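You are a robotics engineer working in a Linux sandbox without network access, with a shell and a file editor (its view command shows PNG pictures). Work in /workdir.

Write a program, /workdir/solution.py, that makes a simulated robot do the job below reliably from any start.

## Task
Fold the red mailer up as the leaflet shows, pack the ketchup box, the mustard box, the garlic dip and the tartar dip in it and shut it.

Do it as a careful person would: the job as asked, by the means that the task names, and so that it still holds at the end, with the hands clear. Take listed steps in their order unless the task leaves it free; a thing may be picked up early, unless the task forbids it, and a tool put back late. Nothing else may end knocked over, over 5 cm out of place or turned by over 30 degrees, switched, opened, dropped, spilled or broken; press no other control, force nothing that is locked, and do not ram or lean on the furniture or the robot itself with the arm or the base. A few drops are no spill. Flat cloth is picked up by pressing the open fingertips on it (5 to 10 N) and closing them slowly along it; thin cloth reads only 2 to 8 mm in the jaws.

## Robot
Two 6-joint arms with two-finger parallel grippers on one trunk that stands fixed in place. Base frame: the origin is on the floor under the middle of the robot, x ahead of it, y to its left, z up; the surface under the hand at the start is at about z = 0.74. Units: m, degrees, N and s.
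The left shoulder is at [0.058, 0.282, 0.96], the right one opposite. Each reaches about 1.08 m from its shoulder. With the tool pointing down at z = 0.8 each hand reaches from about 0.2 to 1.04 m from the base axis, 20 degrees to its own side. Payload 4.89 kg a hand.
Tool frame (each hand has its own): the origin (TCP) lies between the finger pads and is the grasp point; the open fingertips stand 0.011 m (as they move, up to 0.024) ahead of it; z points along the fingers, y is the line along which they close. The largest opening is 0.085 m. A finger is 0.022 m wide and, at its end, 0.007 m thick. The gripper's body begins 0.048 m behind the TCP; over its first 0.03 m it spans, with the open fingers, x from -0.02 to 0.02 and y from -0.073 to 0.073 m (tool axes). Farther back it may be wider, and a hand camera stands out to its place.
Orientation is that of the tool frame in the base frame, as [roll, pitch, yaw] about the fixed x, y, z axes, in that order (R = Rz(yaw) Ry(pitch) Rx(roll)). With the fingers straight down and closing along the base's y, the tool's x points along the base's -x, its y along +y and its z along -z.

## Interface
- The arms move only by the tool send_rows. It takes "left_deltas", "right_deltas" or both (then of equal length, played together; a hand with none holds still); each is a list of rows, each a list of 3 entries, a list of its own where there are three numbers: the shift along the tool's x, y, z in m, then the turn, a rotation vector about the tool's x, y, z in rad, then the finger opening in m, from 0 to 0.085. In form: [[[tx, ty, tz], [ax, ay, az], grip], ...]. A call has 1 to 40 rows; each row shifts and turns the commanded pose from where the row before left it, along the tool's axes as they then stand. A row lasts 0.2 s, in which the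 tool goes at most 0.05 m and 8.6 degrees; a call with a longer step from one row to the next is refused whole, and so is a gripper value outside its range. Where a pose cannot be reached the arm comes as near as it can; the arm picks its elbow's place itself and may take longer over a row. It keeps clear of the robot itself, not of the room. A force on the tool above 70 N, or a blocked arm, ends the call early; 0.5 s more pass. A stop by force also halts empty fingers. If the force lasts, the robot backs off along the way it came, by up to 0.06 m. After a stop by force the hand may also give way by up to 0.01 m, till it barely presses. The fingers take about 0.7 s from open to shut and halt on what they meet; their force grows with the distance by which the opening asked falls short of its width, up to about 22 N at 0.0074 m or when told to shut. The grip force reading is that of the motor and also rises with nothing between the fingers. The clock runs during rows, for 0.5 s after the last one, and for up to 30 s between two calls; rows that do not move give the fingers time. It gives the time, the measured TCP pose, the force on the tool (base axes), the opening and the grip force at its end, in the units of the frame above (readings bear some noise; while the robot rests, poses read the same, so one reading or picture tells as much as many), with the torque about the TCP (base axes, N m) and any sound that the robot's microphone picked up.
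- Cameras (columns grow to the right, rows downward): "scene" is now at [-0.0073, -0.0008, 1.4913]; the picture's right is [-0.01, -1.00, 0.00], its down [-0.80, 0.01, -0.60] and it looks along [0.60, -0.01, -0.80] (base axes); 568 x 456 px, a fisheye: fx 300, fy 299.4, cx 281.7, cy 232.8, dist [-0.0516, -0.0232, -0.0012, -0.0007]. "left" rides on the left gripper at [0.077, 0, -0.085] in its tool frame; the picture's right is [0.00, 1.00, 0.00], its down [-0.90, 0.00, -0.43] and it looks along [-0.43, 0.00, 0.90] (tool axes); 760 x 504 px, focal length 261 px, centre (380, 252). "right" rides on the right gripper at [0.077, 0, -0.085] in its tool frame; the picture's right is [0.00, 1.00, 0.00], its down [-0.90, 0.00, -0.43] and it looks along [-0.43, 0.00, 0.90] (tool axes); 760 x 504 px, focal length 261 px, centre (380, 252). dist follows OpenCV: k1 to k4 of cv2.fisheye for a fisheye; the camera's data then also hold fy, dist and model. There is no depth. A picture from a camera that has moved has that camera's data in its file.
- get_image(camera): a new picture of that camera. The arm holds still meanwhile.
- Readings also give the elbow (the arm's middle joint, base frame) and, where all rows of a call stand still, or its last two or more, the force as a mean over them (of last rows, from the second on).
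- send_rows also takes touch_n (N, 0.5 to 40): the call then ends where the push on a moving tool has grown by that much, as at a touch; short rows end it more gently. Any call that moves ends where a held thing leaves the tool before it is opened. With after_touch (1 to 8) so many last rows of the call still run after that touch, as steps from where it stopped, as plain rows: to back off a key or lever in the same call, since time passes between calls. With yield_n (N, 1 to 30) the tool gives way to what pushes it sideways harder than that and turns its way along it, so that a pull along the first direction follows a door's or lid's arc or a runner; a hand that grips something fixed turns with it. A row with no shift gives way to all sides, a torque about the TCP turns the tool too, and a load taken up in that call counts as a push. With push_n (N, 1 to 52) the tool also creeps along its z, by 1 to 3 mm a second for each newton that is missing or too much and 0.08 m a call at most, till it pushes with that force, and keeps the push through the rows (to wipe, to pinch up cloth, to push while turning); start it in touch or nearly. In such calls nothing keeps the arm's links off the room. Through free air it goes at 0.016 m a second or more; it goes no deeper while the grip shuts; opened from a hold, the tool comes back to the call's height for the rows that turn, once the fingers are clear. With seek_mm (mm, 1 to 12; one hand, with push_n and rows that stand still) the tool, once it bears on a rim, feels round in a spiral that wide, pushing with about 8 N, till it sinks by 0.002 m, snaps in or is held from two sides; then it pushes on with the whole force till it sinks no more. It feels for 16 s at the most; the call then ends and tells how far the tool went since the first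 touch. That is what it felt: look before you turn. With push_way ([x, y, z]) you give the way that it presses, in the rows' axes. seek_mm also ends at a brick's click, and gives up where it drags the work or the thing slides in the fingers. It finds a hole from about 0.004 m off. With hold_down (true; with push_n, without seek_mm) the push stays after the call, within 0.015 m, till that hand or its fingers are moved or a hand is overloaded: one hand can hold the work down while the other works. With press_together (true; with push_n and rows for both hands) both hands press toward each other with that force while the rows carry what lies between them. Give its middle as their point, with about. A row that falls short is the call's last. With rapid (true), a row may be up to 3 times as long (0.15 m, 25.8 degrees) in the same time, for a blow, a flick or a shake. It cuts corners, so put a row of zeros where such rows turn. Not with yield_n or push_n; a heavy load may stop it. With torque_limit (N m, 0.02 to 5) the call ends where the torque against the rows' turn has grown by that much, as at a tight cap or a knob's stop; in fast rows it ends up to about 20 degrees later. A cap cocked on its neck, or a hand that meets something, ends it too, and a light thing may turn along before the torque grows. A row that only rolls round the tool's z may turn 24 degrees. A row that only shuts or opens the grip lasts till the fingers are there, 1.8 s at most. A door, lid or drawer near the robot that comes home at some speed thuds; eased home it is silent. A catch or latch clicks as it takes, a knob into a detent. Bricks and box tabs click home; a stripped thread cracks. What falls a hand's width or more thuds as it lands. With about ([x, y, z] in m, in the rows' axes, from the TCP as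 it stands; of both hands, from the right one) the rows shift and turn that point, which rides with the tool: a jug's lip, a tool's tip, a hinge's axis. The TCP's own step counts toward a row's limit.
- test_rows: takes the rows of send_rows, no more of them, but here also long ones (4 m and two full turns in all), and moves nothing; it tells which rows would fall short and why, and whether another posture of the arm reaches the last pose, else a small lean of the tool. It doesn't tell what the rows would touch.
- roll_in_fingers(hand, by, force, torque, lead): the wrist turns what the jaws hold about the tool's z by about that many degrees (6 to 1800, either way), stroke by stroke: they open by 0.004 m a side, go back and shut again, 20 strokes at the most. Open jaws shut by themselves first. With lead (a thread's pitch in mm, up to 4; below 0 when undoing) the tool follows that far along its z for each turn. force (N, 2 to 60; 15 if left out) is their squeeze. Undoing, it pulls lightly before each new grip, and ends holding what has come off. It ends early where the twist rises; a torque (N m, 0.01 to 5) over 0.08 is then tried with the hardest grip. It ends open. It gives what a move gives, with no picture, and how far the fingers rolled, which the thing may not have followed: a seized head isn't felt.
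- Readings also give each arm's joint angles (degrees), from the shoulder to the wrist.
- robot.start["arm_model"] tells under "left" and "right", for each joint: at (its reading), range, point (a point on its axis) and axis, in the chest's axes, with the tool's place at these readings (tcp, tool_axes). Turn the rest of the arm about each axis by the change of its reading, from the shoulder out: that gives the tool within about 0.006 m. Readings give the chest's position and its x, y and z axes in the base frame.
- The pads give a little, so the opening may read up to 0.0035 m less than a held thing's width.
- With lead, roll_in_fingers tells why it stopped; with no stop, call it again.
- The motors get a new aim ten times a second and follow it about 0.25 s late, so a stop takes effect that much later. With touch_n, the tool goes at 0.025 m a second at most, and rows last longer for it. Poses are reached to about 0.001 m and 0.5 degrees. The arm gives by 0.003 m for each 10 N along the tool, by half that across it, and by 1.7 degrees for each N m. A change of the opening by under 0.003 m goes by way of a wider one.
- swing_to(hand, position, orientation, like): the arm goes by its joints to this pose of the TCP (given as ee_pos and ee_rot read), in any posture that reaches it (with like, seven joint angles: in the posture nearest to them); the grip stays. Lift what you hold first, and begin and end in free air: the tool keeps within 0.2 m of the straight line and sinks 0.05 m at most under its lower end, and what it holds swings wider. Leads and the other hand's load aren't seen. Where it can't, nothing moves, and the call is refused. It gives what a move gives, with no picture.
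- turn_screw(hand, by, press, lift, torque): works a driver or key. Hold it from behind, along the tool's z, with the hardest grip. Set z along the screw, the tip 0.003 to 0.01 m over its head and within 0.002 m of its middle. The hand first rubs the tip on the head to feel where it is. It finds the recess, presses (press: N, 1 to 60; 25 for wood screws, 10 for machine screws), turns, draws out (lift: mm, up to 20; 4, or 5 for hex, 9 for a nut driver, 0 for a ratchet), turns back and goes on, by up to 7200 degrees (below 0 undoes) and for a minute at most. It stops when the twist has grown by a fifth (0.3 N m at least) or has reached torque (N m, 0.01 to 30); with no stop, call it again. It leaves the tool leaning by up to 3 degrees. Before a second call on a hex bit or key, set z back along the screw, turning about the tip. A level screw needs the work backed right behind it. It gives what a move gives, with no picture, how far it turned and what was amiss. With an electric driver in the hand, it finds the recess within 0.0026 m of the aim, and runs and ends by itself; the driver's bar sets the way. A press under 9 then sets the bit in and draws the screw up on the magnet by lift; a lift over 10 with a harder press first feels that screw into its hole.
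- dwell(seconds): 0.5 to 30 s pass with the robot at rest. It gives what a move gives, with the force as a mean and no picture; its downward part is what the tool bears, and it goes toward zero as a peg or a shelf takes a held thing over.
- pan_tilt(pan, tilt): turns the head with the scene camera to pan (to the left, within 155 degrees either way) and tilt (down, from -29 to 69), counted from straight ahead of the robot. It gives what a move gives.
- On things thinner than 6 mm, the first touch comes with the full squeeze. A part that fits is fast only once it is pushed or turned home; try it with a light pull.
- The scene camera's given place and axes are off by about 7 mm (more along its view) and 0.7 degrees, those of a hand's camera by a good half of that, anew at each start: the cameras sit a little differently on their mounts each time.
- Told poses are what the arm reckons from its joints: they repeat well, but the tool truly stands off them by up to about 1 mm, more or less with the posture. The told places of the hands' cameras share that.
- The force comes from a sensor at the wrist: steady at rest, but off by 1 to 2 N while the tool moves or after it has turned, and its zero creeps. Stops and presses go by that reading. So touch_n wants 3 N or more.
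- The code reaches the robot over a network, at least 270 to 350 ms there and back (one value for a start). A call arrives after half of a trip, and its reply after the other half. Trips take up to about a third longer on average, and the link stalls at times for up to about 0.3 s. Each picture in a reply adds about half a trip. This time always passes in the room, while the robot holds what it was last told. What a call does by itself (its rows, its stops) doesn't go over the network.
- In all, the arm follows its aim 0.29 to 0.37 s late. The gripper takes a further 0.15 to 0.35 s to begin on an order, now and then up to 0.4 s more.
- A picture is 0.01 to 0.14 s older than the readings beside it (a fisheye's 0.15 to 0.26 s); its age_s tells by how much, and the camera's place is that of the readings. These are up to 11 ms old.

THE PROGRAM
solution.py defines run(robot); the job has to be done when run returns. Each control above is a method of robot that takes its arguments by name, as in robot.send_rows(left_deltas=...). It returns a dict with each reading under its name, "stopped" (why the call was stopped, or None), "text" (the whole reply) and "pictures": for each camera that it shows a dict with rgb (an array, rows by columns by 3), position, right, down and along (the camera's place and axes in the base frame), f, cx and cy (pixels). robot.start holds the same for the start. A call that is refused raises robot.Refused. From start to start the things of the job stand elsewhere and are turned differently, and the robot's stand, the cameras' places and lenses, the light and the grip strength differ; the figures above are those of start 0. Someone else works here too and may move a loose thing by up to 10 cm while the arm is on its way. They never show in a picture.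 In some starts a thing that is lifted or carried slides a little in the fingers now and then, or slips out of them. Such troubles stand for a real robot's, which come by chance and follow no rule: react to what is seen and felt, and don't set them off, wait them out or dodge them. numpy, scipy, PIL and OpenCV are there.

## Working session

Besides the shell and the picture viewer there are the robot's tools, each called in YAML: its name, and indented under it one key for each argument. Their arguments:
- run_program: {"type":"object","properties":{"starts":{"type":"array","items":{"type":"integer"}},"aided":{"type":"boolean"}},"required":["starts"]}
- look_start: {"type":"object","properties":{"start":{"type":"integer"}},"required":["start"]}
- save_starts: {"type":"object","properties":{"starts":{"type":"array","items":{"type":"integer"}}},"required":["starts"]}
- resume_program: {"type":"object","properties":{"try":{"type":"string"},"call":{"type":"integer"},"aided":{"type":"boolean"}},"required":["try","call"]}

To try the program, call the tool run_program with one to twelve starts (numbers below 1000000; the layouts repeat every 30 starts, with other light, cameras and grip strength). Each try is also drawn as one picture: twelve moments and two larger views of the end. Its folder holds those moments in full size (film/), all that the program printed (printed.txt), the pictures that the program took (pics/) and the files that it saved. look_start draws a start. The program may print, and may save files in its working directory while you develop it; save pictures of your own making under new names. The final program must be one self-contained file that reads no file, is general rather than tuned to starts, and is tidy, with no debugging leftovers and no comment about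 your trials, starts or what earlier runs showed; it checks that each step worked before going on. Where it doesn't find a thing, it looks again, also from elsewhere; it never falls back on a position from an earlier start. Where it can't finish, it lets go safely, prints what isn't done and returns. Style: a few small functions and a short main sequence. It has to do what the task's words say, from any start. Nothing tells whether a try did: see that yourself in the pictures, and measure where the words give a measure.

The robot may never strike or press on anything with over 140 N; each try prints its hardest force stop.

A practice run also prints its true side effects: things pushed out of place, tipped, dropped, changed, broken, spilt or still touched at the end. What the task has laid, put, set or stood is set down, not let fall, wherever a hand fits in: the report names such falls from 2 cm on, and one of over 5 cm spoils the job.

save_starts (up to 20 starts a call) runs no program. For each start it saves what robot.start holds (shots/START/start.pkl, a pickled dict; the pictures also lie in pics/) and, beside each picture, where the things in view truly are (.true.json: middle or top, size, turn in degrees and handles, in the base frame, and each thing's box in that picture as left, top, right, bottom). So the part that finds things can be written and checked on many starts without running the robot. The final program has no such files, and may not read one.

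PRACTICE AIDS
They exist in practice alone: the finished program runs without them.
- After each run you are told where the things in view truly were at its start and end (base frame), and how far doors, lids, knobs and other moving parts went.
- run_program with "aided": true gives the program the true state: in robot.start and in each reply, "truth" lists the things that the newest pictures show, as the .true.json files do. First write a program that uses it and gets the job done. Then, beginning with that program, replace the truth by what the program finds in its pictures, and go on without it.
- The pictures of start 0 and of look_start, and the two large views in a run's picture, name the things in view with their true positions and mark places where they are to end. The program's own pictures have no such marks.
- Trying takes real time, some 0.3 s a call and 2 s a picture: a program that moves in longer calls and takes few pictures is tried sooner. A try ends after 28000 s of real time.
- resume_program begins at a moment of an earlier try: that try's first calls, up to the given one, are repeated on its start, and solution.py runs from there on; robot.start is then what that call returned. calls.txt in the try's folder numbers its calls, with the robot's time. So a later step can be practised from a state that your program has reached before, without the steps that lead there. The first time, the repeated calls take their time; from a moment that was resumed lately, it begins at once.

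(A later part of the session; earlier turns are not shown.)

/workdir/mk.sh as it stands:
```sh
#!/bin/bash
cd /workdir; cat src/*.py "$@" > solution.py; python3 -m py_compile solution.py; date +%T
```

```bash
cd /workdir && cat src/e_pack.py src/f_shut.py src/g_main.py dev/dbg.py dev/t1.py dev/t3.py
```

```text
# ---------------------------------------------------------------- packing

def sauce(colour, length, width=None):
    outline = ([(u * length / 2, v * width / 2) for u, v in ((-1, -1), (-1, 1), (1, 1), (1, -1))] if width else
               [(length / 2 * cos(a), length / 2 * sin(a)) for a in range(0, 360, 18)])
    return Shape({'body': (None, None, outline)}, 20.5, colour, stride=6)


# Each sauce: its shape, its width in the jaws, where it goes down into the mailer and where it is left.
SAUCES = {'ketchup box': (sauce('red', 75, 50), 50, (0, -33), (0, -33)),
          'mustard box': (sauce('yellow', 110, 28), 28, (0, 22), (0, -23)),
          'garlic dip': (sauce('green', 52), 51.5, (31, 34), (31, 34)),
          'tartar dip': (sauce('blue', 52), 51.5, (-31, 34), (-31, 34))}
SAUCE_SLACK = {'x': 10, 'y': 10, 'z': 8, 'yaw': 8}
GRIP_HEIGHT = 8


def blobs(view, shape):
    """Rough states of all the patches of a sauce's colour and size."""
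    mask = np.uint8(sample(view.colour[shape.colour], view.project(GROUND + UP * 22), -1) > 0)
    area = cv2.contourArea(np.float32(shape.panels['body'][2]))
    for patch in cv2.findContours(cv2.dilate(mask, np.ones((2, 2))), cv2.RETR_EXTERNAL, cv2.CHAIN_APPROX_NONE)[0]:
        (x, y), (a, b), yaw = cv2.minAreaRect(np.float32(GROUND[patch[:, 0, 1], patch[:, 0, 0], :2]))
        if 0.6 < a * b / area < 2.5:
            yield {'x': x, 'y': y, 'z': TABLE + 6, 'yaw': yaw + 90 * (b > a)}


def find_sauce(rig, shape):
    """Looks for a sauce in pairs of views: beside the mailer, above it, then farther off."""
    for u, v in ((0, -470), (0, -120), (-90, -330), (130, -400), (40, -640)):
        views = []
        for side in (70, -70):
            rig.move({'right': Tip(np.array([u, v + side, 280]), DOWN, 85)})
            views.append(rig.view('right'))
        found = [fit(shape, views, blob, SAUCE_SLACK, (8, 5, 3)) for view in views for blob in blobs(view, shape)]
        found = [s for s in found if agreement(shape, views, s) > 0.7 and -8 < s['z'] - TABLE < 35]
        if found:
            return max(found, key=lambda s: agreement(shape, views, s)), views
    raise Failed('it is not in sight')


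def grasp_at(rig, item, w):
    """The grip on a sauce, across it and with the wrist leaning a little toward the robot."""
    frame, origin = rig.frame()
    camera = turn(UP, wrap(item['yaw'] - rig.mailer['yaw'], 180)) @ -U
    return Tip(frame.T @ ([item[k] for k in 'xyz'] - origin) + UP * GRIP_HEIGHT, leaning(camera, 10, camera), w)


def lower(rig, tip):
    """Takes the right hand down to a pose, feeling its way, and gives how far above it the hand ended."""
    rig.move({'right': tip}, speed=25, touch=5)
    return rig.at('right').p[2] - tip.p[2]


def pick(rig, shape, width, item, views):
    if len(shape.panels['body'][2]) > 4:
        item['yaw'] = rig.mailer['yaw'] + min((0, 30, -30, 60, -60, 85), key=lambda a: clutter(views[0], item, rig.mailer['yaw'] + a))
    grasp = grasp_at(rig, item, width + 15)
    rig.move({'right': [grasp + UP * 200, grasp + UP * (32 if abs(grasp.p[1]) > 150 else 85)]})
    close = rig.view('right')
    item = fit(shape, [*views, close], item, SAUCE_SLACK, (8, 5, 3))
    if agreement(shape, [close], item) < 0.5:
        raise Failed('it has been moved')
    grasp = grasp_at(rig, item, width + 15)
    rig.move({'right': grasp + UP * 24}, speed=60)
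    if lower(rig, grasp) > 5:
        raise Failed('something is in the way of the fingers')
    rig.grip(['right'], width, squeeze=True)
    return grasp.p - rig.at('right').p


def clutter(view, item, yaw):
    """How much of other sauces shows where the fingers would go down beside a dip."""
    spots = [(u, side * v, 21) for u in (-14, 0, 14) for v in (36, 46) for side in (1, -1)]
    pixels = view.project([item[k] for k in 'xyz'] + np.array(spots) @ turn(UP, yaw).T)
    centre = view.project(np.array([item['x'], item['y'] + 21, item['z'] + 21]))[None]
    return sum((sample(c, pixels, -1) > 0).sum() for k, c in view.colour.items() if k != 'wood' and sample(c, centre, -1) < 0)


def slippage(rig, shape, offset):
    """Where the grip point of the held sauce now is from the fingertips."""
    frame, origin = rig.frame()
    held = rig.at('right')
    x, y, z = origin + frame @ (held.p + offset - UP * GRIP_HEIGHT)
    views = [rig.view('right')]
    item = fit(shape, views, {'x': x, 'y': y, 'z': z, 'yaw': rig.mailer['yaw']}, {'x': 8, 'y': 1, 'z': 4}, (24, 14, 7, 4))
    return (grasp_at(rig, item, 0).p - held.p) * (1, 0, 1) if agreement(shape, views, item) > 0.4 else offset


def set_down(rig, spot, slide=0):
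    """Lowers the held sauce till it stands, slides it along V and lets it go."""
    rig.move({'right': [spot + UP * 82, spot + UP * 30]}, speed=80)
    if lower(rig, spot + UP * -5) > 32:
        raise Failed('something is under it')
    rig.move({'right': [rig.at('right') + UP * 1.5, rig.at('right') + (0, slide, 1.5)]}, speed=40)
    rig.grip(['right'], spot.w + 7)
    rig.move({'right': [rig.at('right') + UP * z for z in (5, 20, 110)]}, speed=120)


def in_mailer(rig, item):
    return (abs(grasp_at(rig, item, 0).p) < (48, 85, GRIP_HEIGHT + 12)).all()


def pack(rig, name):
    """Takes a sauce from wherever it lies to its place in the mailer."""
    shape, width, down, left = SAUCES[name]
    item, views = find_sauce(rig, shape)
    if in_mailer(rig, item):
        return
    offset = pick(rig, shape, width, item, views)
    home = rig.at('right')
    spot = Tip(np.array([*down, 3 + GRIP_HEIGHT]), leaning(-U, 10, -U), width, True)
    offset = spot.R @ home.R.T @ offset
    try:
        beside = replace(spot, p=np.array([0, -190, 50])) if home.p[1] < -190 else home + UP * 36
        rig.move({'right': [home + UP * 36, beside, beside + UP * 52, spot + UP * 92]}, speed=150)
        confirm(rig, 'left')
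        set_down(rig, spot + -slippage(rig, shape, offset), left[1] - down[1])
    except Failed:
        if rig.holds('right'):
            rig.move({'right': [rig.at('right') + UP * 60, home + UP * 110]})
            set_down(rig, home)
        raise


def is_packed(rig, views, name):
    """Whether the sauce's top, or at least its label, shows on the mailer's red floor at its place."""
    frame, origin = rig.frame()
    top = origin + (np.array([(u, v, 23) for u in range(-12, 13, 3) for v in range(-9, 10, 3)]) + (*SAUCES[name][3], 0)) @ frame.T
    return np.mean([sample(view.colour['red'], view.project(top), 1) < 0 for view in views]) > 0.15


# ---------------------------------------------------------------- shutting

def lid_hinge(mailer):
    return U * 66.5 + UP * 1.5 + raised(U, mailer['back']) * 68.8


def lid_gape(mailer):
    return 180 - mailer['back'] - mailer['lid']


def on_lid(rig, gape):
    point = lid_hinge(rig.mailer) + raised(-U, gape) * 112 + raised(-U, gape + 90) * 1.5
    return Tip(point + (11, -15, 0), leaning(-V, 10, -U))


def fold_wings(rig):
    """Both hands fold the wings and lead them into the box; the right one then presses the lid to keep them there."""
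    m = rig.mailer
    away = U * max(605 - m['x'], 0)

    def at(h, gape, fold, w, squeeze=False):
        along = raised(-U, gape)
        across = OUT[h] * cos(fold) + raised(-U, gape - 90) * sin(fold)
        point = lid_hinge(m) + along * 88 + OUT[h] * 97 + across * 36
        return Tip(point, axes(-along * cos(25) - across * sin(25), across), w, squeeze)

    gape = lid_gape(m)
    upright = min(gape, 90)
    first = {h: at(h, gape, m[f'{h} wing'], 60) for h in HANDS}
    rig.move({h: [Tip(OUT[h] * 230 + UP * 260, axes(-UP, OUT[h]), 60), first[h].back(120), first[h].back(60)] for h in HANDS})
    confirm(rig, 'scene')
    rig.move({h: [first[h], replace(first[h], w=15), replace(first[h], w=3)] for h in HANDS}, speed=60)
    rig.grip(HANDS, 3, squeeze=True)
    rig.move({h: [at(h, gape + (upright - gape) * t, 92 * t + m[f'{h} wing'] * (1 - t), 3, True) + UP * 3 * t
                  for t in np.linspace(0, 1, 10)] for h in HANDS}, spin=30)
    # The box slides away from the robot as the lid comes down, which leaves the wrists room.
    rig.move({h: [at(h, upright + (50 - upright) * t, 92, 3, True) + (UP * 3 + away * t)
                  for t in np.linspace(0, 1, 10)] for h in HANDS}, speed=60, spin=20)
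    m['x'], m['y'], _ = rig.frame()[1] + rig.frame()[0] @ away
    for h in ('right', 'left'):
        rig.grip([h], 14)
        clear = rig.at(h).back(50)
        rig.move({h: clear}, speed=60)
        if h == 'right':
            rig.move({h: [clear + (-20, -80, 20), on_lid(rig, 52) + (-60, -165, 70), on_lid(rig, 52) + UP * 60, on_lid(rig, 58)]})
            rig.move({h: on_lid(rig, 52)}, speed=30)
    rig.move({'left': [clear + (-12, 60, 15), Tip(np.array([-30, 230, 180]), leaning(-U, 20, V))]})
    rig.move({'right': [on_lid(rig, a) for a in np.linspace(48, 18, 9)]}, speed=40)
    rig.move({'right': [on_lid(rig, a) for a in np.linspace(24, 54, 6)] + [on_lid(rig, 54) + UP * 30]}, speed=50)


def shut_lid(rig):
    """Pushes the tuck flap in behind the front wall and presses the lid home."""
    def on_flap(gape, fold):
        point = lid_hinge(rig.mailer) + raised(-U, gape) * 129.6 + raised(-U, gape - fold) * 30 + (3, -10, 0)
        return on_face(point, raised(-U, gape - fold + 90), leaning(-U, 22, -V))

    gape, fold = lid_gape(rig.mailer), rig.mailer['flap']
    wall_top = Tip(np.array([0, 109, 73.5]), leaning(V, 25, -U))
    rig.move({'left': wall_top + (0, 50, 110)})
    hold(rig, 'left', wall_top, 38)
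    rig.move({'right': [on_flap(gape + 3, fold) + UP * 50, on_flap(gape + 6, fold)]})
    rig.move({'right': [on_flap(gape + (32 - gape) * t, fold + (99 - fold) * t) for t in np.linspace(0, 1, 7)]}, speed=40)
    rig.move({'right': [on_flap(27, 99), on_flap(23, 98), on_flap(16, 94)]}, speed=40)
    off = rig.at('right') + (-20, 0, 5)
    rig.move({'right': [off, off + UP * 60, on_lid(rig, 32)]})
    rig.move({'right': [on_lid(rig, a) for a in (20, 10, 4, 0, -3)]}, speed=30)
    rig.move({'right': on_lid(rig, 30)}, speed=50)
    let_go(rig, 'left')


# ---------------------------------------------------------------- the job

def recover(rig):
    """Opens whatever the fingers hold and takes both hands straight out."""
    for h in HANDS:
        if 1.5 < rig.tcp(h).w < 70:
            rig.grip([h], rig.tcp(h).w + 12)
        else:
            rig.grip([h], rig.tcp(h).w)
        if rig.at(h).p[2] < 190:
            out = rig.at(h).back(50)
            rig.move({h: [out, out + UP * max(0, 130 - out.p[2])]}, speed=80)


def step(rig, action, *args, creases=(), tries=4):
    """Repeats an action till it runs through and each crease named is seen folded to at least its second angle."""
    creases, trouble = dict(creases), None
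    for _ in range(tries):
        try:
            action(rig, *args)
            trouble = None
        except Failed as failure:
            trouble = failure
            recover(rig)
        if creases:
            look(rig, {k: rig.mailer[k] if trouble else usual for k, (usual, _) in creases.items()})
            short = [k for k, (_, least) in creases.items() if rig.mailer[k] < least]
            trouble = short and (trouble or f'the {short[0]} crease does not stay folded')
        if not trouble:
            return
    raise Failed(f"{' '.join([action.__name__, *args])}: {trouble}")


def fold_box(rig):
    step(rig, lift_flap, creases={'flap': (48, 33)})
    step(rig, fold_back, creases={'back': (81, 70), 'lid': (-21, -90), 'flap': (38, -90), **{f'{h} back ear': (-32, -90) for h in HANDS}})
    step(rig, lift_front, creases={'front': (42, 28)})
    step(rig, fold_front, creases={'front': (85, 75), **{f'{h} front ear': (-35, -90) for h in HANDS}})
    for h in HANDS:
        step(rig, fold_ears, h, creases={f'{h} front ear': (84, 65), f'{h} back ear': (84, 65)})
    for h in HANDS:
        step(rig, lift_inner, h, creases={f'{h} inner': (41, 28)})
        step(rig, raise_outer, h, creases={f'{h} outer': (43, 30), f'{h} inner': (29, -90)})
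        step(rig, roll_side, h, creases={f'{h} outer': (90, 83), f'{h} top': (80, 0), f'{h} inner': (100, 0), 'front': (84, 0), 'back': (84, 0)})


# ================= dev only
import builtins,time as _time
def LOG(*a):
    with open('log.txt','a') as f: builtins.print(*a,file=f)
_T={}; _N=[0]; _told={}; _t0=_time.time()
_NAMES={'front':'front wall','back':'back wall','lid':'lid','flap':'tuck flap'}
for _h in HANDS: _NAMES.update({f'{_h} front ear':f'{_h} front ear',f'{_h} back ear':f'{_h} back ear',f'{_h} wing':f'{_h} lid wing',f'{_h} outer':f'{_h} outer wall',f'{_h} top':f'{_h} wall top',f'{_h} inner':f'{_h} inner wall'})
def _ab(k): return ''.join(x[0] for x in _NAMES.get(k,k).split()).upper()
def _r(v,n=0): return str(np.round(v,n).tolist() if n else np.round(v).astype(int).tolist()).replace(' ','')
class _Spy:
    def __init__(s,r): s.r=r; s.start=r.start; s.Refused=r.Refused; s.note(r.start)
    def note(s,o):
        for t in o.get('truth',[]): _T[t['name'].replace('red mailer ','')]=t
    def __getattr__(s,k):
        def f(**kw):
            o=getattr(s.r,k)(**kw); _N[0]+=k!='get_image'; s.note(o); return o
        return f
def _diff(rig):
    out=[]
    for k,t in _T.items():
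        if 'now' in t: k=_ab(k); v=round(t['now'])
        elif k=='red mailer' or 'box' in k or 'dip' in k:
            v=[round(c*1000) for c in t['centre']]+[round(t['yaw'])+90*(k=='red mailer'),round(t['tilt'])]; k='M' if k=='red mailer' else k[:3]
        else: continue
        if np.abs(np.array(v)-_told.get(k,0)).max()>1.5: out.append(f'{k}={_r(v)}'); _told[k]=v
    return ' '.join(sorted(out))
_send=Rig.send
def _send2(s,poses,**o):
    import sys
    f=sys._getframe(2); tag=f.f_code.co_name
    try: return _send(s,poses,**o)
    finally:
        t=f"#{_N[0]} {s.reply['time_s']:.0f}s {tag}"
        for h in HANDS:
            m=s.measured(h)
            if h in poses[0]: t+=f" |{h[0]}{_r(m.p)} w{m.w:.0f} F{_r(s.force(h))}"
            elif np.linalg.norm(s.force(h))>7: t+=f" ({h[0]}{_r(s.force(h))})"
        extra=[l for l in s.reply['text'].split('\n') if l and not l.startswith(('time_s','left_','right_','chest','head','left joints','right joints'))]
        LOG(t,*['TOUCH' if 'as was asked' in e else '!!'+e[:150] for e in extra],_diff(s))
Rig.send=_send2
def _err(st):
    if 'red mailer' not in _T: return ''
    m=_T['red mailer']; e=_r([st['x']-m['centre'][0]*1e3,st['y']-m['centre'][1]*1e3,wrap(st['yaw']-m['yaw']-90)],1)
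    return 'err'+e+' '+' '.join(f"{_ab(k)}{st[k]-_T[n]['now']:+.0f}" for k,n in _NAMES.items() if n in _T and abs(st[k]-_T[n]['now'])>2.5)
def _spy(name,after):
    f=globals()[name]
    def g(rig,*a,**k):
        try: r=f(rig,*a,**k)
        except Failed as e: LOG(f'** #{_N[0]}',name,'FAILED',e); raise
        after(rig,r,*a); return r
    globals()[name]=g
def _state(rig): return _r([rig.mailer[k] for k in('x','y','yaw')],1)+' '+' '.join(f'{_ab(k)}{rig.mailer[k]:.0f}' for k in CREASES if rig.mailer[k])
def _save(rig):
    with open('states.txt','a') as f: builtins.print(repr((_N[0],{k:float(v) for k,v in rig.mailer.items()},{k:float(v) for k,v in rig.mounts.items()},_T)),file=f)
def _looked(rig,views,*a): LOG(f'@@ #{_N[0]} real{_time.time()-_t0:.0f}',_state(rig),'ag%.2f'%agreement(MAILER,views,rig.mailer),_err(rig.mailer)); _save(rig)
_spy('look',_looked); _spy('survey',_looked)
_spy('calibrate',lambda rig,r:(LOG('@@ cal',_err(rig.mailer),_r(list(rig.mounts.values()),1)),_save(rig)))
def _conf(rig,v,*a):
    st=fit(MAILER,[v],rig.mailer,POSE_SLACK,(14,7,4)); LOG('   confirm ag%.2f'%agreement(MAILER,[v],st),_r([st[k]-rig.mailer[k] for k in POSE_SLACK],1))
_spy('confirm',_conf)
_init=Rig.__init__
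Rig.__init__=lambda s,robot:_init(s,_Spy(robot))
def _item(rig,r,shape):
    it=r[0]; t=[_T.get(k) for k,v in SAUCES.items() if v[0] is shape][0]
    LOG('   found',_r([it[k] for k in('x','y','z','yaw')]),'ag%.2f'%agreement(shape,r[1],it),t and 'err'+_r([it['x']-t['centre'][0]*1e3,it['y']-t['centre'][1]*1e3,it['z']-t['foot_top_z'][0]*1e3,wrap(it['yaw']-t['yaw'],180)],1))
_spy('find_sauce',_item)
_spy('slippage',lambda rig,r,sh,o:LOG('   slippage',_r(o,1),'->',_r(r,1)))


def run(robot):
    rig=Rig(robot)
    global step
    _step=step
    def step(*a,**k): _step(*a,**{**k,'tries':2})
    try:
        step(rig,lay_out); fold_box(rig)
        for n in SAUCES: step(rig,pack,n); LOG('packed',is_packed(rig,look(rig),n))
        step(rig,fold_wings,creases={'lid':(51,35),'back':(87,0),'left wing':(88,75),'right wing':(88,75)})
        step(rig,shut_lid,creases={'lid':(95,88),'flap':(85,70)})
    except Failed as e: LOG('** END',e)
    LOG('real',_time.time()-_t0)


def run(robot):
    rig=Rig(robot)
    try:
        step(rig,lay_out,tries=2)
        for n in SAUCES: step(rig,pack,n); LOG('packed',is_packed(rig,look(rig),n))
    except Failed as e: LOG('** END',e)
    LOG('real',_time.time()-_t0)
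```

```bash
cd /workdir && cat lg.sh vt.py mont.py && ./mk.sh dev/dbg.py dev/t1.py
```

```text
#!/bin/bash
cd /workdir; d=$(ls -d runs/* | sort -V | tail -1); echo $d $(date +%T); tail -n ${1:-200} $d/log.txt | cut -c1-260; tail -5 $d/printed.txt
import pickle,json,glob,numpy as np,cv2,sys
def load(*fs):
    g={}
    exec(compile('\n'.join(open(f).read() for f in fs),'src','exec'),globals())
def start(n):
    s=pickle.load(open(f'shots/{n}/start.pkl','rb'))
    T={}
    for f in glob.glob(f'shots/{n}/pics/*.true.json'):
        for t in json.load(open(f))['things']: T[t['name']]=t
    m=T['red mailer']
    return s,T,dict(x=m['centre'][0]*1e3,y=m['centre'][1]*1e3,z=740.,yaw=m['yaw']+90,**{k:0. for k in CREASES})
def draw(view,shape,st,im=None):
    im=np.ascontiguousarray(view.camera['rgb'][...,::-1]) if im is None else im
    i,f,p,n=view.contour(shape,st); o=view.edge_offsets(shape,p,n,2.5)
    for q,d in zip(p,o): cv2.circle(im,tuple(np.int32(q*4)),4,(0,255,0) if np.isfinite(d) else (255,0,0),-1,cv2.LINE_AA,2)
    return im
import sys,glob,os
from PIL import Image,ImageDraw
# usage: mont.py run cols scale pattern... [crop=l,t,r,b]
a=sys.argv[1:]; crop=None
if a[-1].startswith('crop='): crop=tuple(map(int,a.pop()[5:].split(',')))
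d=sorted(glob.glob('runs/*'),key=lambda x:int(x[5:].split('_')[0]))[-1] if a[0]=='last' else glob.glob(f'runs/{a[0]}_*')[0]
fs=[f for p in a[3:] for f in sorted(glob.glob(f'{d}/{p}' if '/' in p or p.endswith('png') else f'{d}/pics/{p}.png')) if '/000_' not in f]
cols=int(a[1]); sc=float(a[2]); ims=[]
for f in fs:
    im=Image.open(f).convert('RGB')
    if crop: im=im.crop(crop)
    im=im.resize((int(im.width*sc),int(im.height*sc)),Image.LANCZOS); ImageDraw.Draw(im).text((3,3),os.path.basename(f),fill=(255,255,0)); ims.append(im)
w=max(i.width for i in ims);h=max(i.height for i in ims)
W=Image.new('RGB',(w*min(cols,len(ims)),h*((len(ims)+cols-1)//cols)))
for i,im in enumerate(ims): W.paste(im,(w*(i%cols),h*(i//cols)))
W.save('pics/a.png'); print(W.size,len(ims))
00:29:19
```

run_program:
  starts: [9,13,5,16]
  aided: true

```text
start 9: the program ran to its end; ended at 680 s after 314 calls; force stops 0; side effects: none; picture: runs/053_start9/film.png
truly, at the start (base frame, m): red mailer middle [0.483, 0.184, 0.741], turned -85.0 degrees; ketchup box middle [0.513, -0.283, 0.758], turned 139.0 degrees; red mailer inside top [0.487, 0.184, 0.743], turned -85.0 degrees; mustard box middle [0.576, -0.226, 0.758], turned 139.0 degrees; garlic dip middle [0.613, -0.373, 0.758], turned 49.0 degrees; tartar dip middle [0.668, -0.31, 0.758], turned 49.0 degrees; red mailer back wall middle [0.584, 0.192, 0.741], turned to -0.0 degrees (shut 90.0, open 0.0); red mailer right back ear middle [0.594, 0.058, 0.741], turned to 0.0 degrees (shut 90.0, open 0.0); red mailer right outer wall middle [0.495, 0.041, 0.741], turned to 0.0 degrees (shut 90.0, open 0.0); red mailer right wall top middle [0.498, 0.003, 0.741], turned to 0.0 degrees (shut 90.0, open 0.0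); red mailer lid middle [0.683, 0.201, 0.741], turned to 0.0 degrees (shut 90.0, open 0.0); red mailer right lid wing middle [0.694, 0.078, 0.741], turned to 0.0 degrees (shut 90.0, open 0.0); red mailer right inner wall middle [0.501, -0.034, 0.741], turned to 0.0 degrees (shut 90.0, open 0.0); red mailer front wall middle [0.383, 0.175, 0.741], turned to 0.0 degrees (shut 90.0, open 0.0); red mailer right front ear middle [0.395, 0.041, 0.741], turned to -0.0 degrees (shut 90.0, open 0.0); red mailer left back ear middle [0.571, 0.327, 0.741], turned to 0.0 degrees (shut 90.0, open 0.0)
truly, at the end (base frame, m): red mailer middle [0.605, 0.244, 0.741], turned -89.0 degrees; ketchup box middle [0.601, 0.169, 0.753], turned -179.0 degrees; red mailer inside top [0.609, 0.244, 0.743], turned -89.0 degrees; mustard box middle [0.605, 0.219, 0.753], turned -180.0 degrees; garlic dip middle [0.627, 0.279, 0.753], turned 47.0 degrees; tartar dip middle [0.564, 0.278, 0.753], turned 48.0 degrees; red mailer right lid wing middle [0.609, 0.146, 0.828], turned to 88.3 degrees (shut 90.0, open 0.0); red mailer left lid wing middle [0.605, 0.341, 0.828], turned to 88.3 degrees (shut 90.0, open 0.0); red mailer right wall top middle [0.607, 0.138, 0.811], turned to 79.2 degrees (shut 90.0, open 0.0); red mailer right front ear middle [0.568, 0.138, 0.777], turned to 89.6 degrees (shut 90.0, open 0.0); red mailer left wall top middle [0.603, 0.349, 0.811], turned to 83.2 degrees (shut 90.0, open 0.0); red mailer left front ear middle [0.563, 0.348, 0.777], turned to 89.6 degrees (shut 90.0, open 0.0); red mailer tuck flap middle [0.54, 0.242, 0.885], turned to 38.2 degrees (shut 90.0, open 0.0); red mailer right outer wall middle [0.607, 0.135, 0.776], turned to 89.7 degrees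 (shut 90.0, open 0.0); red mailer left outer wall middle [0.602, 0.352, 0.776], turned to 89.6 degrees (shut 90.0, open 0.0); red mailer left inner wall middle [0.603, 0.345, 0.777], turned to 96.1 degrees (shut 90.0, open 0.0)
truly, parts that move: red mailer back wall turns from 90 (shut) to 0 (open) degrees: -0 at the start, -0 to 148.9 on the way, 86.1 at the end; red mailer right back ear turns from 90 (shut) to 0 (open) degrees: 0 at the start, -22.5 to 154.9 on the way, 89.6 at the end; red mailer right outer wall turns from 90 (shut) to 0 (open) degrees: 0 at the start, 0 to 90 on the way, 89.7 at the end; red mailer right wall top turns from 90 (shut) to 0 (open) degrees: 0 at the start, -2.8 to 80.1 on the way, 79.2 at the end; red mailer lid turns from 90 (shut) to 0 (open) degrees: 0 at the start, -36.6 to 74.3 on the way, 57.9 at the end; red mailer right lid wing turns from 90 (shut) to 0 (open) degrees: 0 at the start, -0.5 to 90.6 on the way, 88.3 at the end; red mailer right inner wall turns from 90 (shut) to 0 (open) degrees: 0 at the start, -0.1 to 110.4 on the way, 100.1 at the end; red mailer front wall turns from 90 (shut) to 0 (open) degrees: 0 at the start, 0 to 161.2 on the way, 85.4 at the end

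start 13: the program ran to its end; ended at 52 s after 28 calls; force stops 2, the hardest at 70 N; side effects: none; picture: runs/053_start13/film.png
truly, at the start (base frame, m): red mailer middle [0.501, 0.198, 0.741], turned 53.0 degrees; ketchup box middle [0.344, -0.303, 0.758], turned 170.0 degrees; red mailer inside top [0.498, 0.2, 0.743], turned 53.0 degrees; mustard box middle [0.369, -0.221, 0.758], turned 170.0 degrees; garlic dip middle [0.477, -0.329, 0.758], turned 80.0 degrees; tartar dip middle [0.492, -0.246, 0.758], turned 80.0 degrees; mailer leaflet middle [0.727, -0.213, 0.873], turned -104.0 degrees; red mailer right front ear middle [0.662, 0.244, 0.741], turned to -0.0 degrees (shut 90.0, open 0.0); red mailer right outer wall middle [0.588, 0.311, 0.741], turned to 0.0 degrees (shut 90.0, open 0.0); red mailer right wall top middle [0.611, 0.341, 0.741], turned to 0.0 degrees (shut 90.0, open 0.0); red mailer front wall middle [0.581, 0.136, 0.741], turned to 0.0 degrees (shut 90.0, open 0.0); red mailer right inner wall middle [0.633, 0.371, 0.741], turned to 0.0 degrees (shut 90.0, open 0.0); sampler tray middle [0.415, -0.275, 0.748], turned 80.0 degrees; red mailer right back ear middle [0.504, 0.365, 0.741], turned to 0.0 degrees (shut 90.0, open 0.0); red mailer back wall middle [0.421, 0.259, 0.741], turned to -0.0 degrees (shut 90.0, open 0.0); teal t-shirt middle [0.411, -0.569, 0.784], its own corners (two of the hem, then the upper outer ends) [[0.423, -0.638, 0.741], [0.419, -0.428, 0.749], [0.472, -0.515, 0.741], [0.462, -0.554, 0.741]], the middle of its top edge [0.484, -0.499, 0.741], 14% lying open
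truly, at the end (base frame, m): red mailer middle [0.486, 0.183, 0.742], turned 31.0 degrees; ketchup box middle [0.344, -0.303, 0.758], turned 170.0 degrees; red mailer inside top [0.484, 0.187, 0.743], turned 31.0 degrees; mustard box middle [0.369, -0.221, 0.758], turned 170.0 degrees; garlic dip middle [0.477, -0.329, 0.758], turned 80.0 degrees; tartar dip middle [0.492, -0.246, 0.758], turned 80.0 degrees; red mailer right back ear middle [0.551, 0.338, 0.742], turned to 1.0 degrees (shut 90.0, open 0.0); red mailer left front ear middle [0.421, 0.029, 0.742], turned to 0.3 degrees (shut 90.0, open 0.0); red mailer left wall top middle [0.331, 0.091, 0.742], turned to 0.4 degrees (shut 90.0, open 0.0); red mailer right wall top middle [0.642, 0.276, 0.742], turned to 0.1 degrees (shut 90.0, open 0.0); red mailer right outer wall middle [0.609, 0.256, 0.742], turned to -0.0 degrees (shut 90.0, open 0.0); red mailer left inner wall middle [0.299, 0.072, 0.743], turned to 0.3 degrees (shut 90.0, open 0.0); red mailer left outer wall middle [0.364, 0.11, 0.742], turned to 0.5 degrees (shut 90.0, open 0.0); red mailer right inner wall middle [0.674, 0.295, 0.742], turned to 0.0 degrees (shut 90.0, open 0.0); red mailer right lid wing middle [0.489, 0.419, 0.742], turned to -0.0 degrees (shut 90.0, open 0.0); red mailer right front ear middle [0.653, 0.167, 0.742], turned to -0.0 degrees (shut 90.0, open 0.0)
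truly, parts that move: red mailer right front ear turns from 90 (shut) to 0 (open) degrees: -0 at the start, -0 to -0 on the way, -0 at the end; red mailer right outer wall turns from 90 (shut) to 0 (open) degrees: 0 at the start, 0 to 0.2 on the way, -0 at the end; red mailer right wall top turns from 90 (shut) to 0 (open) degrees: 0 at the start, -0.2 to 0.1 on the way, 0.1 at the end; red mailer front wall turns from 90 (shut) to 0 (open) degrees: 0 at the start, 0 to 0 on the way, 0 at the end; red mailer right inner wall turns from 90 (shut) to 0 (open) degrees: 0 at the start, -0.2 to 0 on the way, 0 at the end; red mailer right back ear turns from 90 (shut) to 0 (open) degrees: 0 at the start, 0 to 1 on the way, 1 at the end; red mailer back wall turns from 90 (shut) to 0 (open) degrees: -0 at the start, -0.1 to -0 on the way, -0.1 at the end; red mailer right lid wing turns from 90 (shut) to 0 (open) degrees: 0 at the start, 0 to 0 on the way, -0 at the end

start 5: the program ran to its end; ended at 36 s after 20 calls; force stops 0; side effects: none; picture: runs/053_start5/film.png
truly, at the start (base frame, m): red mailer middle [0.429, 0.349, 0.741], turned -113.0 degrees; ketchup box middle [0.447, -0.158, 0.758], turned -54.0 degrees; red mailer inside top [0.433, 0.348, 0.743], turned -113.0 degrees; mustard box middle [0.372, -0.2, 0.758], turned -54.0 degrees; garlic dip middle [0.37, -0.048, 0.758], turned -144.0 degrees; tartar dip middle [0.302, -0.096, 0.758], turned -144.0 degrees; mailer leaflet middle [0.68, -0.111, 0.873], turned -95.0 degrees; red mailer left lid wing middle [0.663, 0.383, 0.741], turned to 0.0 degrees (shut 90.0, open 0.0); red mailer left back ear middle [0.574, 0.434, 0.741], turned to 0.0 degrees (shut 90.0, open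 0.0); red mailer lid middle [0.614, 0.27, 0.741], turned to 0.0 degrees (shut 90.0, open 0.0); red mailer left outer wall middle [0.485, 0.481, 0.741], turned to 0.0 degrees (shut 90.0, open 0.0); red mailer left wall top middle [0.5, 0.515, 0.741], turned to 0.0 degrees (shut 90.0, open 0.0); red mailer back wall middle [0.522, 0.309, 0.741], turned to -0.0 degrees (shut 90.0, open 0.0); red mailer left inner wall middle [0.515, 0.55, 0.741], turned to 0.0 degrees (shut 90.0, open 0.0); red mailer tuck flap middle [0.702, 0.233, 0.741], turned to -0.0 degrees (shut 90.0, open 0.0); sampler tray middle [0.376, -0.129, 0.748], turned -144.0 degrees
truly, at the end (base frame, m): red mailer middle [0.429, 0.349, 0.741], turned -113.0 degrees; ketchup box middle [0.447, -0.158, 0.758], turned -54.0 degrees; red mailer inside top [0.433, 0.348, 0.743], turned -113.0 degrees; mustard box middle [0.372, -0.2, 0.758], turned -54.0 degrees; garlic dip middle [0.37, -0.048, 0.758], turned -144.0 degrees; tartar dip middle [0.302, -0.096, 0.758], turned -144.0 degrees; red mailer left back ear middle [0.574, 0.434, 0.741], turned to 0.0 degrees (shut 90.0, open 0.0); red mailer right front ear middle [0.285, 0.264, 0.741], turned to -0.0 degrees (shut 90.0, open 0.0); red mailer right wall top middle [0.358, 0.183, 0.741], turned to 0.0 degrees (shut 90.0, open 0.0); red mailer left wall top middle [0.5, 0.515, 0.741], turned to 0.0 degrees (shut 90.0, open 0.0); red mailer right inner wall middle [0.344, 0.148, 0.741], turned to 0.0 degrees (shut 90.0, open 0.0); red mailer left inner wall middle [0.515, 0.55, 0.741], turned to 0.0 degrees (shut 90.0, open 0.0); red mailer right outer wall middle [0.373, 0.218, 0.741], turned to 0.0 degrees (shut 90.0, open 0.0); red mailer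 left outer wall middle [0.485, 0.481, 0.741], turned to 0.0 degrees (shut 90.0, open 0.0); red mailer left lid wing middle [0.663, 0.383, 0.741], turned to 0.0 degrees (shut 90.0, open 0.0); red mailer back wall middle [0.522, 0.309, 0.741], turned to -0.0 degrees (shut 90.0, open 0.0)
truly, parts that move: red mailer left lid wing turns from 90 (shut) to 0 (open) degrees: 0 at the start, 0 to 0 on the way, 0 at the end; red mailer left back ear turns from 90 (shut) to 0 (open) degrees: 0 at the start, 0 to 0 on the way, 0 at the end; red mailer lid turns from 90 (shut) to 0 (open) degrees: 0 at the start, 0 to 0 on the way, 0 at the end; red mailer left outer wall turns from 90 (shut) to 0 (open) degrees: 0 at the start, 0 to 0 on the way, 0 at the end; red mailer left wall top turns from 90 (shut) to 0 (open) degrees: 0 at the start, 0 to 0 on the way, 0 at the end; red mailer back wall turns from 90 (shut) to 0 (open) degrees: -0 at the start, -0 to -0 on the way, -0 at the end; red mailer left inner wall turns from 90 (shut) to 0 (open) degrees: 0 at the start, 0 to 0 on the way, 0 at the end; red mailer tuck flap turns from 90 (shut) to 0 (open) degrees: -0 at the start, -0 to -0 on the way, -0 at the end

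start 16: the program ran to its end; ended at 51 s after 28 calls; force stops 2, the hardest at 70 N; side effects: none; picture: runs/053_start16/film.png
truly, at the start (base frame, m): red mailer middle [0.495, 0.179, 0.741], turned -63.0 degrees; ketchup box middle [0.544, -0.246, 0.758], turned 0.0 degrees; red mailer inside top [0.498, 0.181, 0.743], turned -63.0 degrees; mustard box middle [0.533, -0.331, 0.758], turned 0.0 degrees; garlic dip middle [0.409, -0.243, 0.758], turned -90.0 degrees; tartar dip middle [0.408, -0.327, 0.758], turned -90.0 degrees; red mailer back wall middle [0.585, 0.225, 0.741], turned to -0.0 degrees (shut 90.0, open 0.0); red mailer lid middle [0.674, 0.27, 0.741], turned to 0.0 degrees (shut 90.0, open 0.0); red mailer right lid wing middle [0.73, 0.16, 0.741], turned to 0.0 degrees (shut 90.0, open 0.0); red mailer right back ear middle [0.644, 0.104, 0.741], turned to 0.0 degrees (shut 90.0, open 0.0); red mailer tuck flap middle [0.759, 0.313, 0.741], turned to -0.0 degrees (shut 90.0, open 0.0); red mailer left lid wing middle [0.619, 0.38, 0.741], turned to 0.0 degrees (shut 90.0, open 0.0); red mailer right outer wall middle [0.559, 0.052, 0.741], turned to 0.0 degrees (shut 90.0, open 0.0); red mailer left back ear middle [0.523, 0.345, 0.741], turned to 0.0 degrees (shut 90.0, open 0.0); red mailer right wall top middle [0.576, 0.018, 0.741], turned to 0.0 degrees (shut 90.0, open 0.0); mailer leaflet middle [0.822, -0.204, 0.873], turned -77.0 degrees
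truly, at the end (base frame, m): red mailer middle [0.503, 0.193, 0.742], turned -68.0 degrees; ketchup box middle [0.544, -0.246, 0.758], turned 0.0 degrees; red mailer inside top [0.507, 0.194, 0.743], turned -68.0 degrees; mustard box middle [0.533, -0.331, 0.758], turned 0.0 degrees; garlic dip middle [0.409, -0.243, 0.758], turned -90.0 degrees; tartar dip middle [0.408, -0.327, 0.758], turned -90.0 degrees; red mailer left back ear middle [0.546, 0.355, 0.742], turned to 0.1 degrees (shut 90.0, open 0.0); red mailer right front ear middle [0.46, 0.031, 0.742], turned to 0.1 degrees (shut 90.0, open 0.0); red mailer right wall top middle [0.57, 0.025, 0.742], turned to 0.0 degrees (shut 90.0, open 0.0); red mailer left wall top middle [0.436, 0.361, 0.742], turned to -0.0 degrees (shut 90.0, open 0.0); red mailer right outer wall middle [0.556, 0.06, 0.742], turned to -0.0 degrees (shut 90.0, open 0.0); red mailer left outer wall middle [0.45, 0.326, 0.742], turned to 0.0 degrees (shut 90.0, open 0.0); red mailer right inner wall middle [0.584, -0.01, 0.742], turned to 0.0 degrees (shut 90.0, open 0.0); red mailer left inner wall middle [0.423, 0.396, 0.742], turned to -0.0 degrees (shut 90.0, open 0.0); red mailer left lid wing middle [0.645, 0.382, 0.742], turned to 0.0 degrees (shut 90.0, open 0.0); red mailer back wall middle [0.597, 0.23, 0.742], turned to -0.0 degrees (shut 90.0, open 0.0)
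truly, parts that move: red mailer back wall turns from 90 (shut) to 0 (open) degrees: -0 at the start, -0 to -0 on the way, -0 at the end; red mailer lid turns from 90 (shut) to 0 (open) degrees: 0 at the start, 0 to 0 on the way, 0 at the end; red mailer right lid wing turns from 90 (shut) to 0 (open) degrees: 0 at the start, 0 to 0 on the way, 0 at the end; red mailer right back ear turns from 90 (shut) to 0 (open) degrees: 0 at the start, 0 to 0 on the way, 0 at the end; red mailer tuck flap turns from 90 (shut) to 0 (open) degrees: -0 at the start, -0 to -0 on the way, -0 at the end; red mailer left lid wing turns from 90 (shut) to 0 (open) degrees: 0 at the start, 0 to 0 on the way, 0 at the end; red mailer right outer wall turns from 90 (shut) to 0 (open) degrees: 0 at the start, 0 to 0 on the way, -0 at the end; red mailer left back ear turns from 90 (shut) to 0 (open) degrees: 0 at the start, 0 to 0.2 on the way, 0.1 at the end
```

```bash
cd /workdir && for s in 13 5 16; do echo == $s; cut -c1-220 runs/053_start$s/log.txt; done
```

```text
== 13
#1 3s survey |l[480,330,299] w85 F[1,0,0] |r[479,-130,300] w85 F[0,-1,0] M=[501,198,741,143,0] gar=[477,-329,758,80,0] ket=[344,-303,758,170,0] mus=[369,-221,758,170,0] tar=[492,-246,758,80,0]
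@@ #2 real14 [498.4,198.0,142.6]  ag0.97 err[-2.6,0.0,-0.4] 
#3 12s slide_blank |l[86,-190,13] w0 F[0,-2,-2] |r[-85,189,13] w0 F[3,0,-2] 
   confirm ag0.98 [0.4,-0.2,0.1]
#4 14s slide_blank |l[86,-190,0] w0 F[0,-1,0] |r[-85,190,0] w0 F[3,1,1] 
#5 15s slide_blank |l[75,-179,0] w0 F[1,-3,1] |r[-74,178,0] w0 F[1,2,1] 
#6 17s slide_blank |l[62,-179,0] w0 F[0,-4,-2] |r[-65,186,0] w0 F[2,2,-2] !!stops so far: 1, the hardest at 70 N !!stopped in row 5 (left hand): the force on the tool passed its limit at 70 N (the readings are from after
#7 18s recover |l[62,-179,0] w0 F[0,-3,-2] !!stops so far: 1, the hardest at 70 N 
#8 21s recover |l[62,-179,130] w0 F[-1,-1,-2] !!stops so far: 1, the hardest at 70 N 
#9 22s recover |r[-64,186,0] w0 F[3,0,-2] !!stops so far: 1, the hardest at 70 N 
#10 25s recover |r[-65,186,130] w0 F[4,1,-2] !!stops so far: 1, the hardest at 70 N 
#11 29s survey |l[479,330,299] w85 F[1,1,0] |r[480,-130,300] w85 F[0,0,0] !!stops so far: 1, the hardest at 70 N 
@@ #12 real63 [495.1,196.7,138.9]  ag0.98 err[-1.9,0.7,-0.1] 
#13 38s slide_blank |l[85,-189,12] w0 F[0,-1,-2] |r[-85,188,13] w0 F[2,-1,-2] !!stops so far: 1, the hardest at 70 N 
   confirm ag0.98 [0.3,-0.2,0.1]
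#14 40s slide_blank |l[86,-189,0] w0 F[-1,-1,1] |r[-85,189,0] w0 F[2,0,1] !!stops so far: 1, the hardest at 70 N 
#15 41s slide_blank |l[75,-179,0] w0 F[3,-4,4] |r[-74,178,0] w0 F[2,2,2] !!stops so far: 1, the hardest at 70 N M=[496,197,742,139,0]
#16 44s slide_blank |l[12,-176,0] w0 F[0,-2,-1] |r[-18,210,0] w0 F[2,1,-1] !!stops so far: 2, the hardest at 70 N !!stopped in row 11 (left hand): the force on the tool passed its limit at 70 N (the readings are from aft
#17 46s recover |l[12,-176,0] w0 F[0,-2,-1] !!stops so far: 2, the hardest at 70 N 
#18 48s recover |l[12,-176,130] w0 F[0,-1,-1] !!stops so far: 2, the hardest at 70 N 
#19 50s recover |r[-19,209,0] w0 F[3,1,-2] !!stops so far: 2, the hardest at 70 N 
#20 52s recover |r[-18,209,130] w0 F[3,1,-2] !!stops so far: 2, the hardest at 70 N 
** END lay_out: stopped in row 11 (left hand): the force on the tool passed its limit at 70 N (the readings are from after the stop); the commanded pose is now the measured one
real 98.33096051216125
== 5
#1 2s survey |l[480,330,299] w85 F[0,0,0] |r[480,-130,299] w85 F[1,0,0] M=[429,349,741,-23,0] gar=[370,-48,758,-144,0] ket=[447,-158,758,-54,0] mus=[372,-200,758,-54,0] tar=[302,-96,758,-144,0]
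@@ #2 real14 [431.2,349.0,-23.2]  ag0.97 err[2.2,-0.0,-0.2] 
#3 11s slide_blank |l[91,185,119] w0 F[1,1,-1] |r[-86,-189,122] w0 F[0,0,0] !!right hand out of reach, approached as far as the arm can: row 11 (row 11: the arm would meet the other arm; short by 0.007 m and 0.0 degrees)
#4 12s recover |l[90,185,119] w0 F[0,0,0] 
#5 14s recover |l[91,185,169] w0 F[0,0,0] 
#6 15s recover |r[-85,-189,122] w0 F[0,0,0] 
#7 17s recover |r[-85,-189,173] w0 F[0,0,0] 
#8 21s survey |l[479,329,300] w85 F[0,0,0] |r[479,-131,301] w85 F[1,0,0] 
@@ #9 real42 [430.9,348.8,-23.2]  ag0.97 err[1.9,-0.2,-0.2] 
#10 29s slide_blank |l[91,184,120] w0 F[0,0,-1] |r[-85,-188,123] w0 F[0,0,0] !!right hand out of reach, approached as far as the arm can: row 11 (row 11: the arm would meet the other arm; short by 0.007 m and 0.0 degrees
#11 31s recover |l[91,184,120] w0 F[1,0,-1] 
#12 32s recover |l[91,184,171] w0 F[1,0,-1] 
#13 34s recover |r[-85,-189,123] w0 F[0,0,0] 
#14 36s recover |r[-85,-188,173] w0 F[0,0,0] 
** END lay_out: out of reach
real 58.99554967880249
== 16
#1 3s survey |l[480,330,300] w85 F[0,0,0] |r[480,-129,300] w85 F[0,0,0] M=[495,179,741,27,0] gar=[409,-243,758,-90,0] ket=[544,-246,758,0,0] mus=[533,-331,758,0,0] tar=[408,-327,758,-90,0]
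@@ #2 real14 [495.7,179.1,26.3]  ag0.97 err[0.7,0.1,-0.7] 
#3 11s slide_blank |l[91,185,14] w0 F[0,0,0] |r[-91,-184,13] w0 F[-1,0,1] 
   confirm ag0.95 [-0.3,0.0,-0.0]
#4 14s slide_blank |l[91,185,0] w0 F[0,0,2] |r[-91,-184,0] w0 F[-1,-1,2] 
#5 15s slide_blank |l[81,174,0] w0 F[2,3,3] |r[-80,-174,0] w0 F[-4,-4,4] 
#6 17s slide_blank |l[89,175,0] w0 F[1,2,1] |r[-80,-168,0] w0 F[-2,-1,2] !!stops so far: 1, the hardest at 70 N !!stopped in row 4 (left hand): the force on the tool passed its limit at 70 N (the readings are from after 
#7 18s recover |l[89,174,0] w0 F[0,0,0] !!stops so far: 1, the hardest at 70 N 
#8 21s recover |l[88,175,130] w0 F[0,0,0] !!stops so far: 1, the hardest at 70 N 
#9 23s recover |r[-80,-169,0] w0 F[0,-1,0] !!stops so far: 1, the hardest at 70 N 
#10 25s recover |r[-80,-169,130] w0 F[-1,-1,0] !!stops so far: 1, the hardest at 70 N 
#11 28s survey |l[479,331,300] w85 F[0,0,0] |r[481,-131,300] w85 F[-1,0,0] !!stops so far: 1, the hardest at 70 N 
@@ #12 real62 [498.7,183.6,24.5]  ag0.97 err[1.7,0.6,-0.5] 
#13 37s slide_blank |l[90,185,14] w0 F[0,0,1] |r[-91,-186,14] w0 F[-1,-1,1] !!stops so far: 1, the hardest at 70 N 
   confirm ag0.94 [-0.1,-0.0,0.0]
#14 39s slide_blank |l[90,185,0] w0 F[0,0,2] |r[-91,-185,0] w0 F[-1,-1,1] !!stops so far: 1, the hardest at 70 N 
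#15 41s slide_blank |l[79,174,0] w0 F[1,1,3] |r[-80,-174,0] w0 F[-2,-2,3] !!stops so far: 1, the hardest at 70 N 
#16 43s slide_blank |l[97,176,0] w0 F[-1,0,2] |r[-80,-164,0] w0 F[-2,0,2] !!stops so far: 2, the hardest at 70 N !!stopped in row 5 (left hand): the force on the tool passed its limit at 70 N (the readings are from after
#17 44s recover |l[97,176,0] w0 F[0,0,0] !!stops so far: 2, the hardest at 70 N 
#18 47s recover |l[98,175,130] w0 F[0,0,0] !!stops so far: 2, the hardest at 70 N 
#19 48s recover |r[-80,-164,0] w0 F[-1,0,0] !!stops so far: 2, the hardest at 70 N 
#20 51s recover |r[-80,-164,129] w0 F[-1,-1,0] !!stops so far: 2, the hardest at 70 N 
** END lay_out: stopped in row 5 (left hand): the force on the tool passed its limit at 70 N (the readings are from after the stop); the commanded pose is now the measured one
real 91.9698657989502
```

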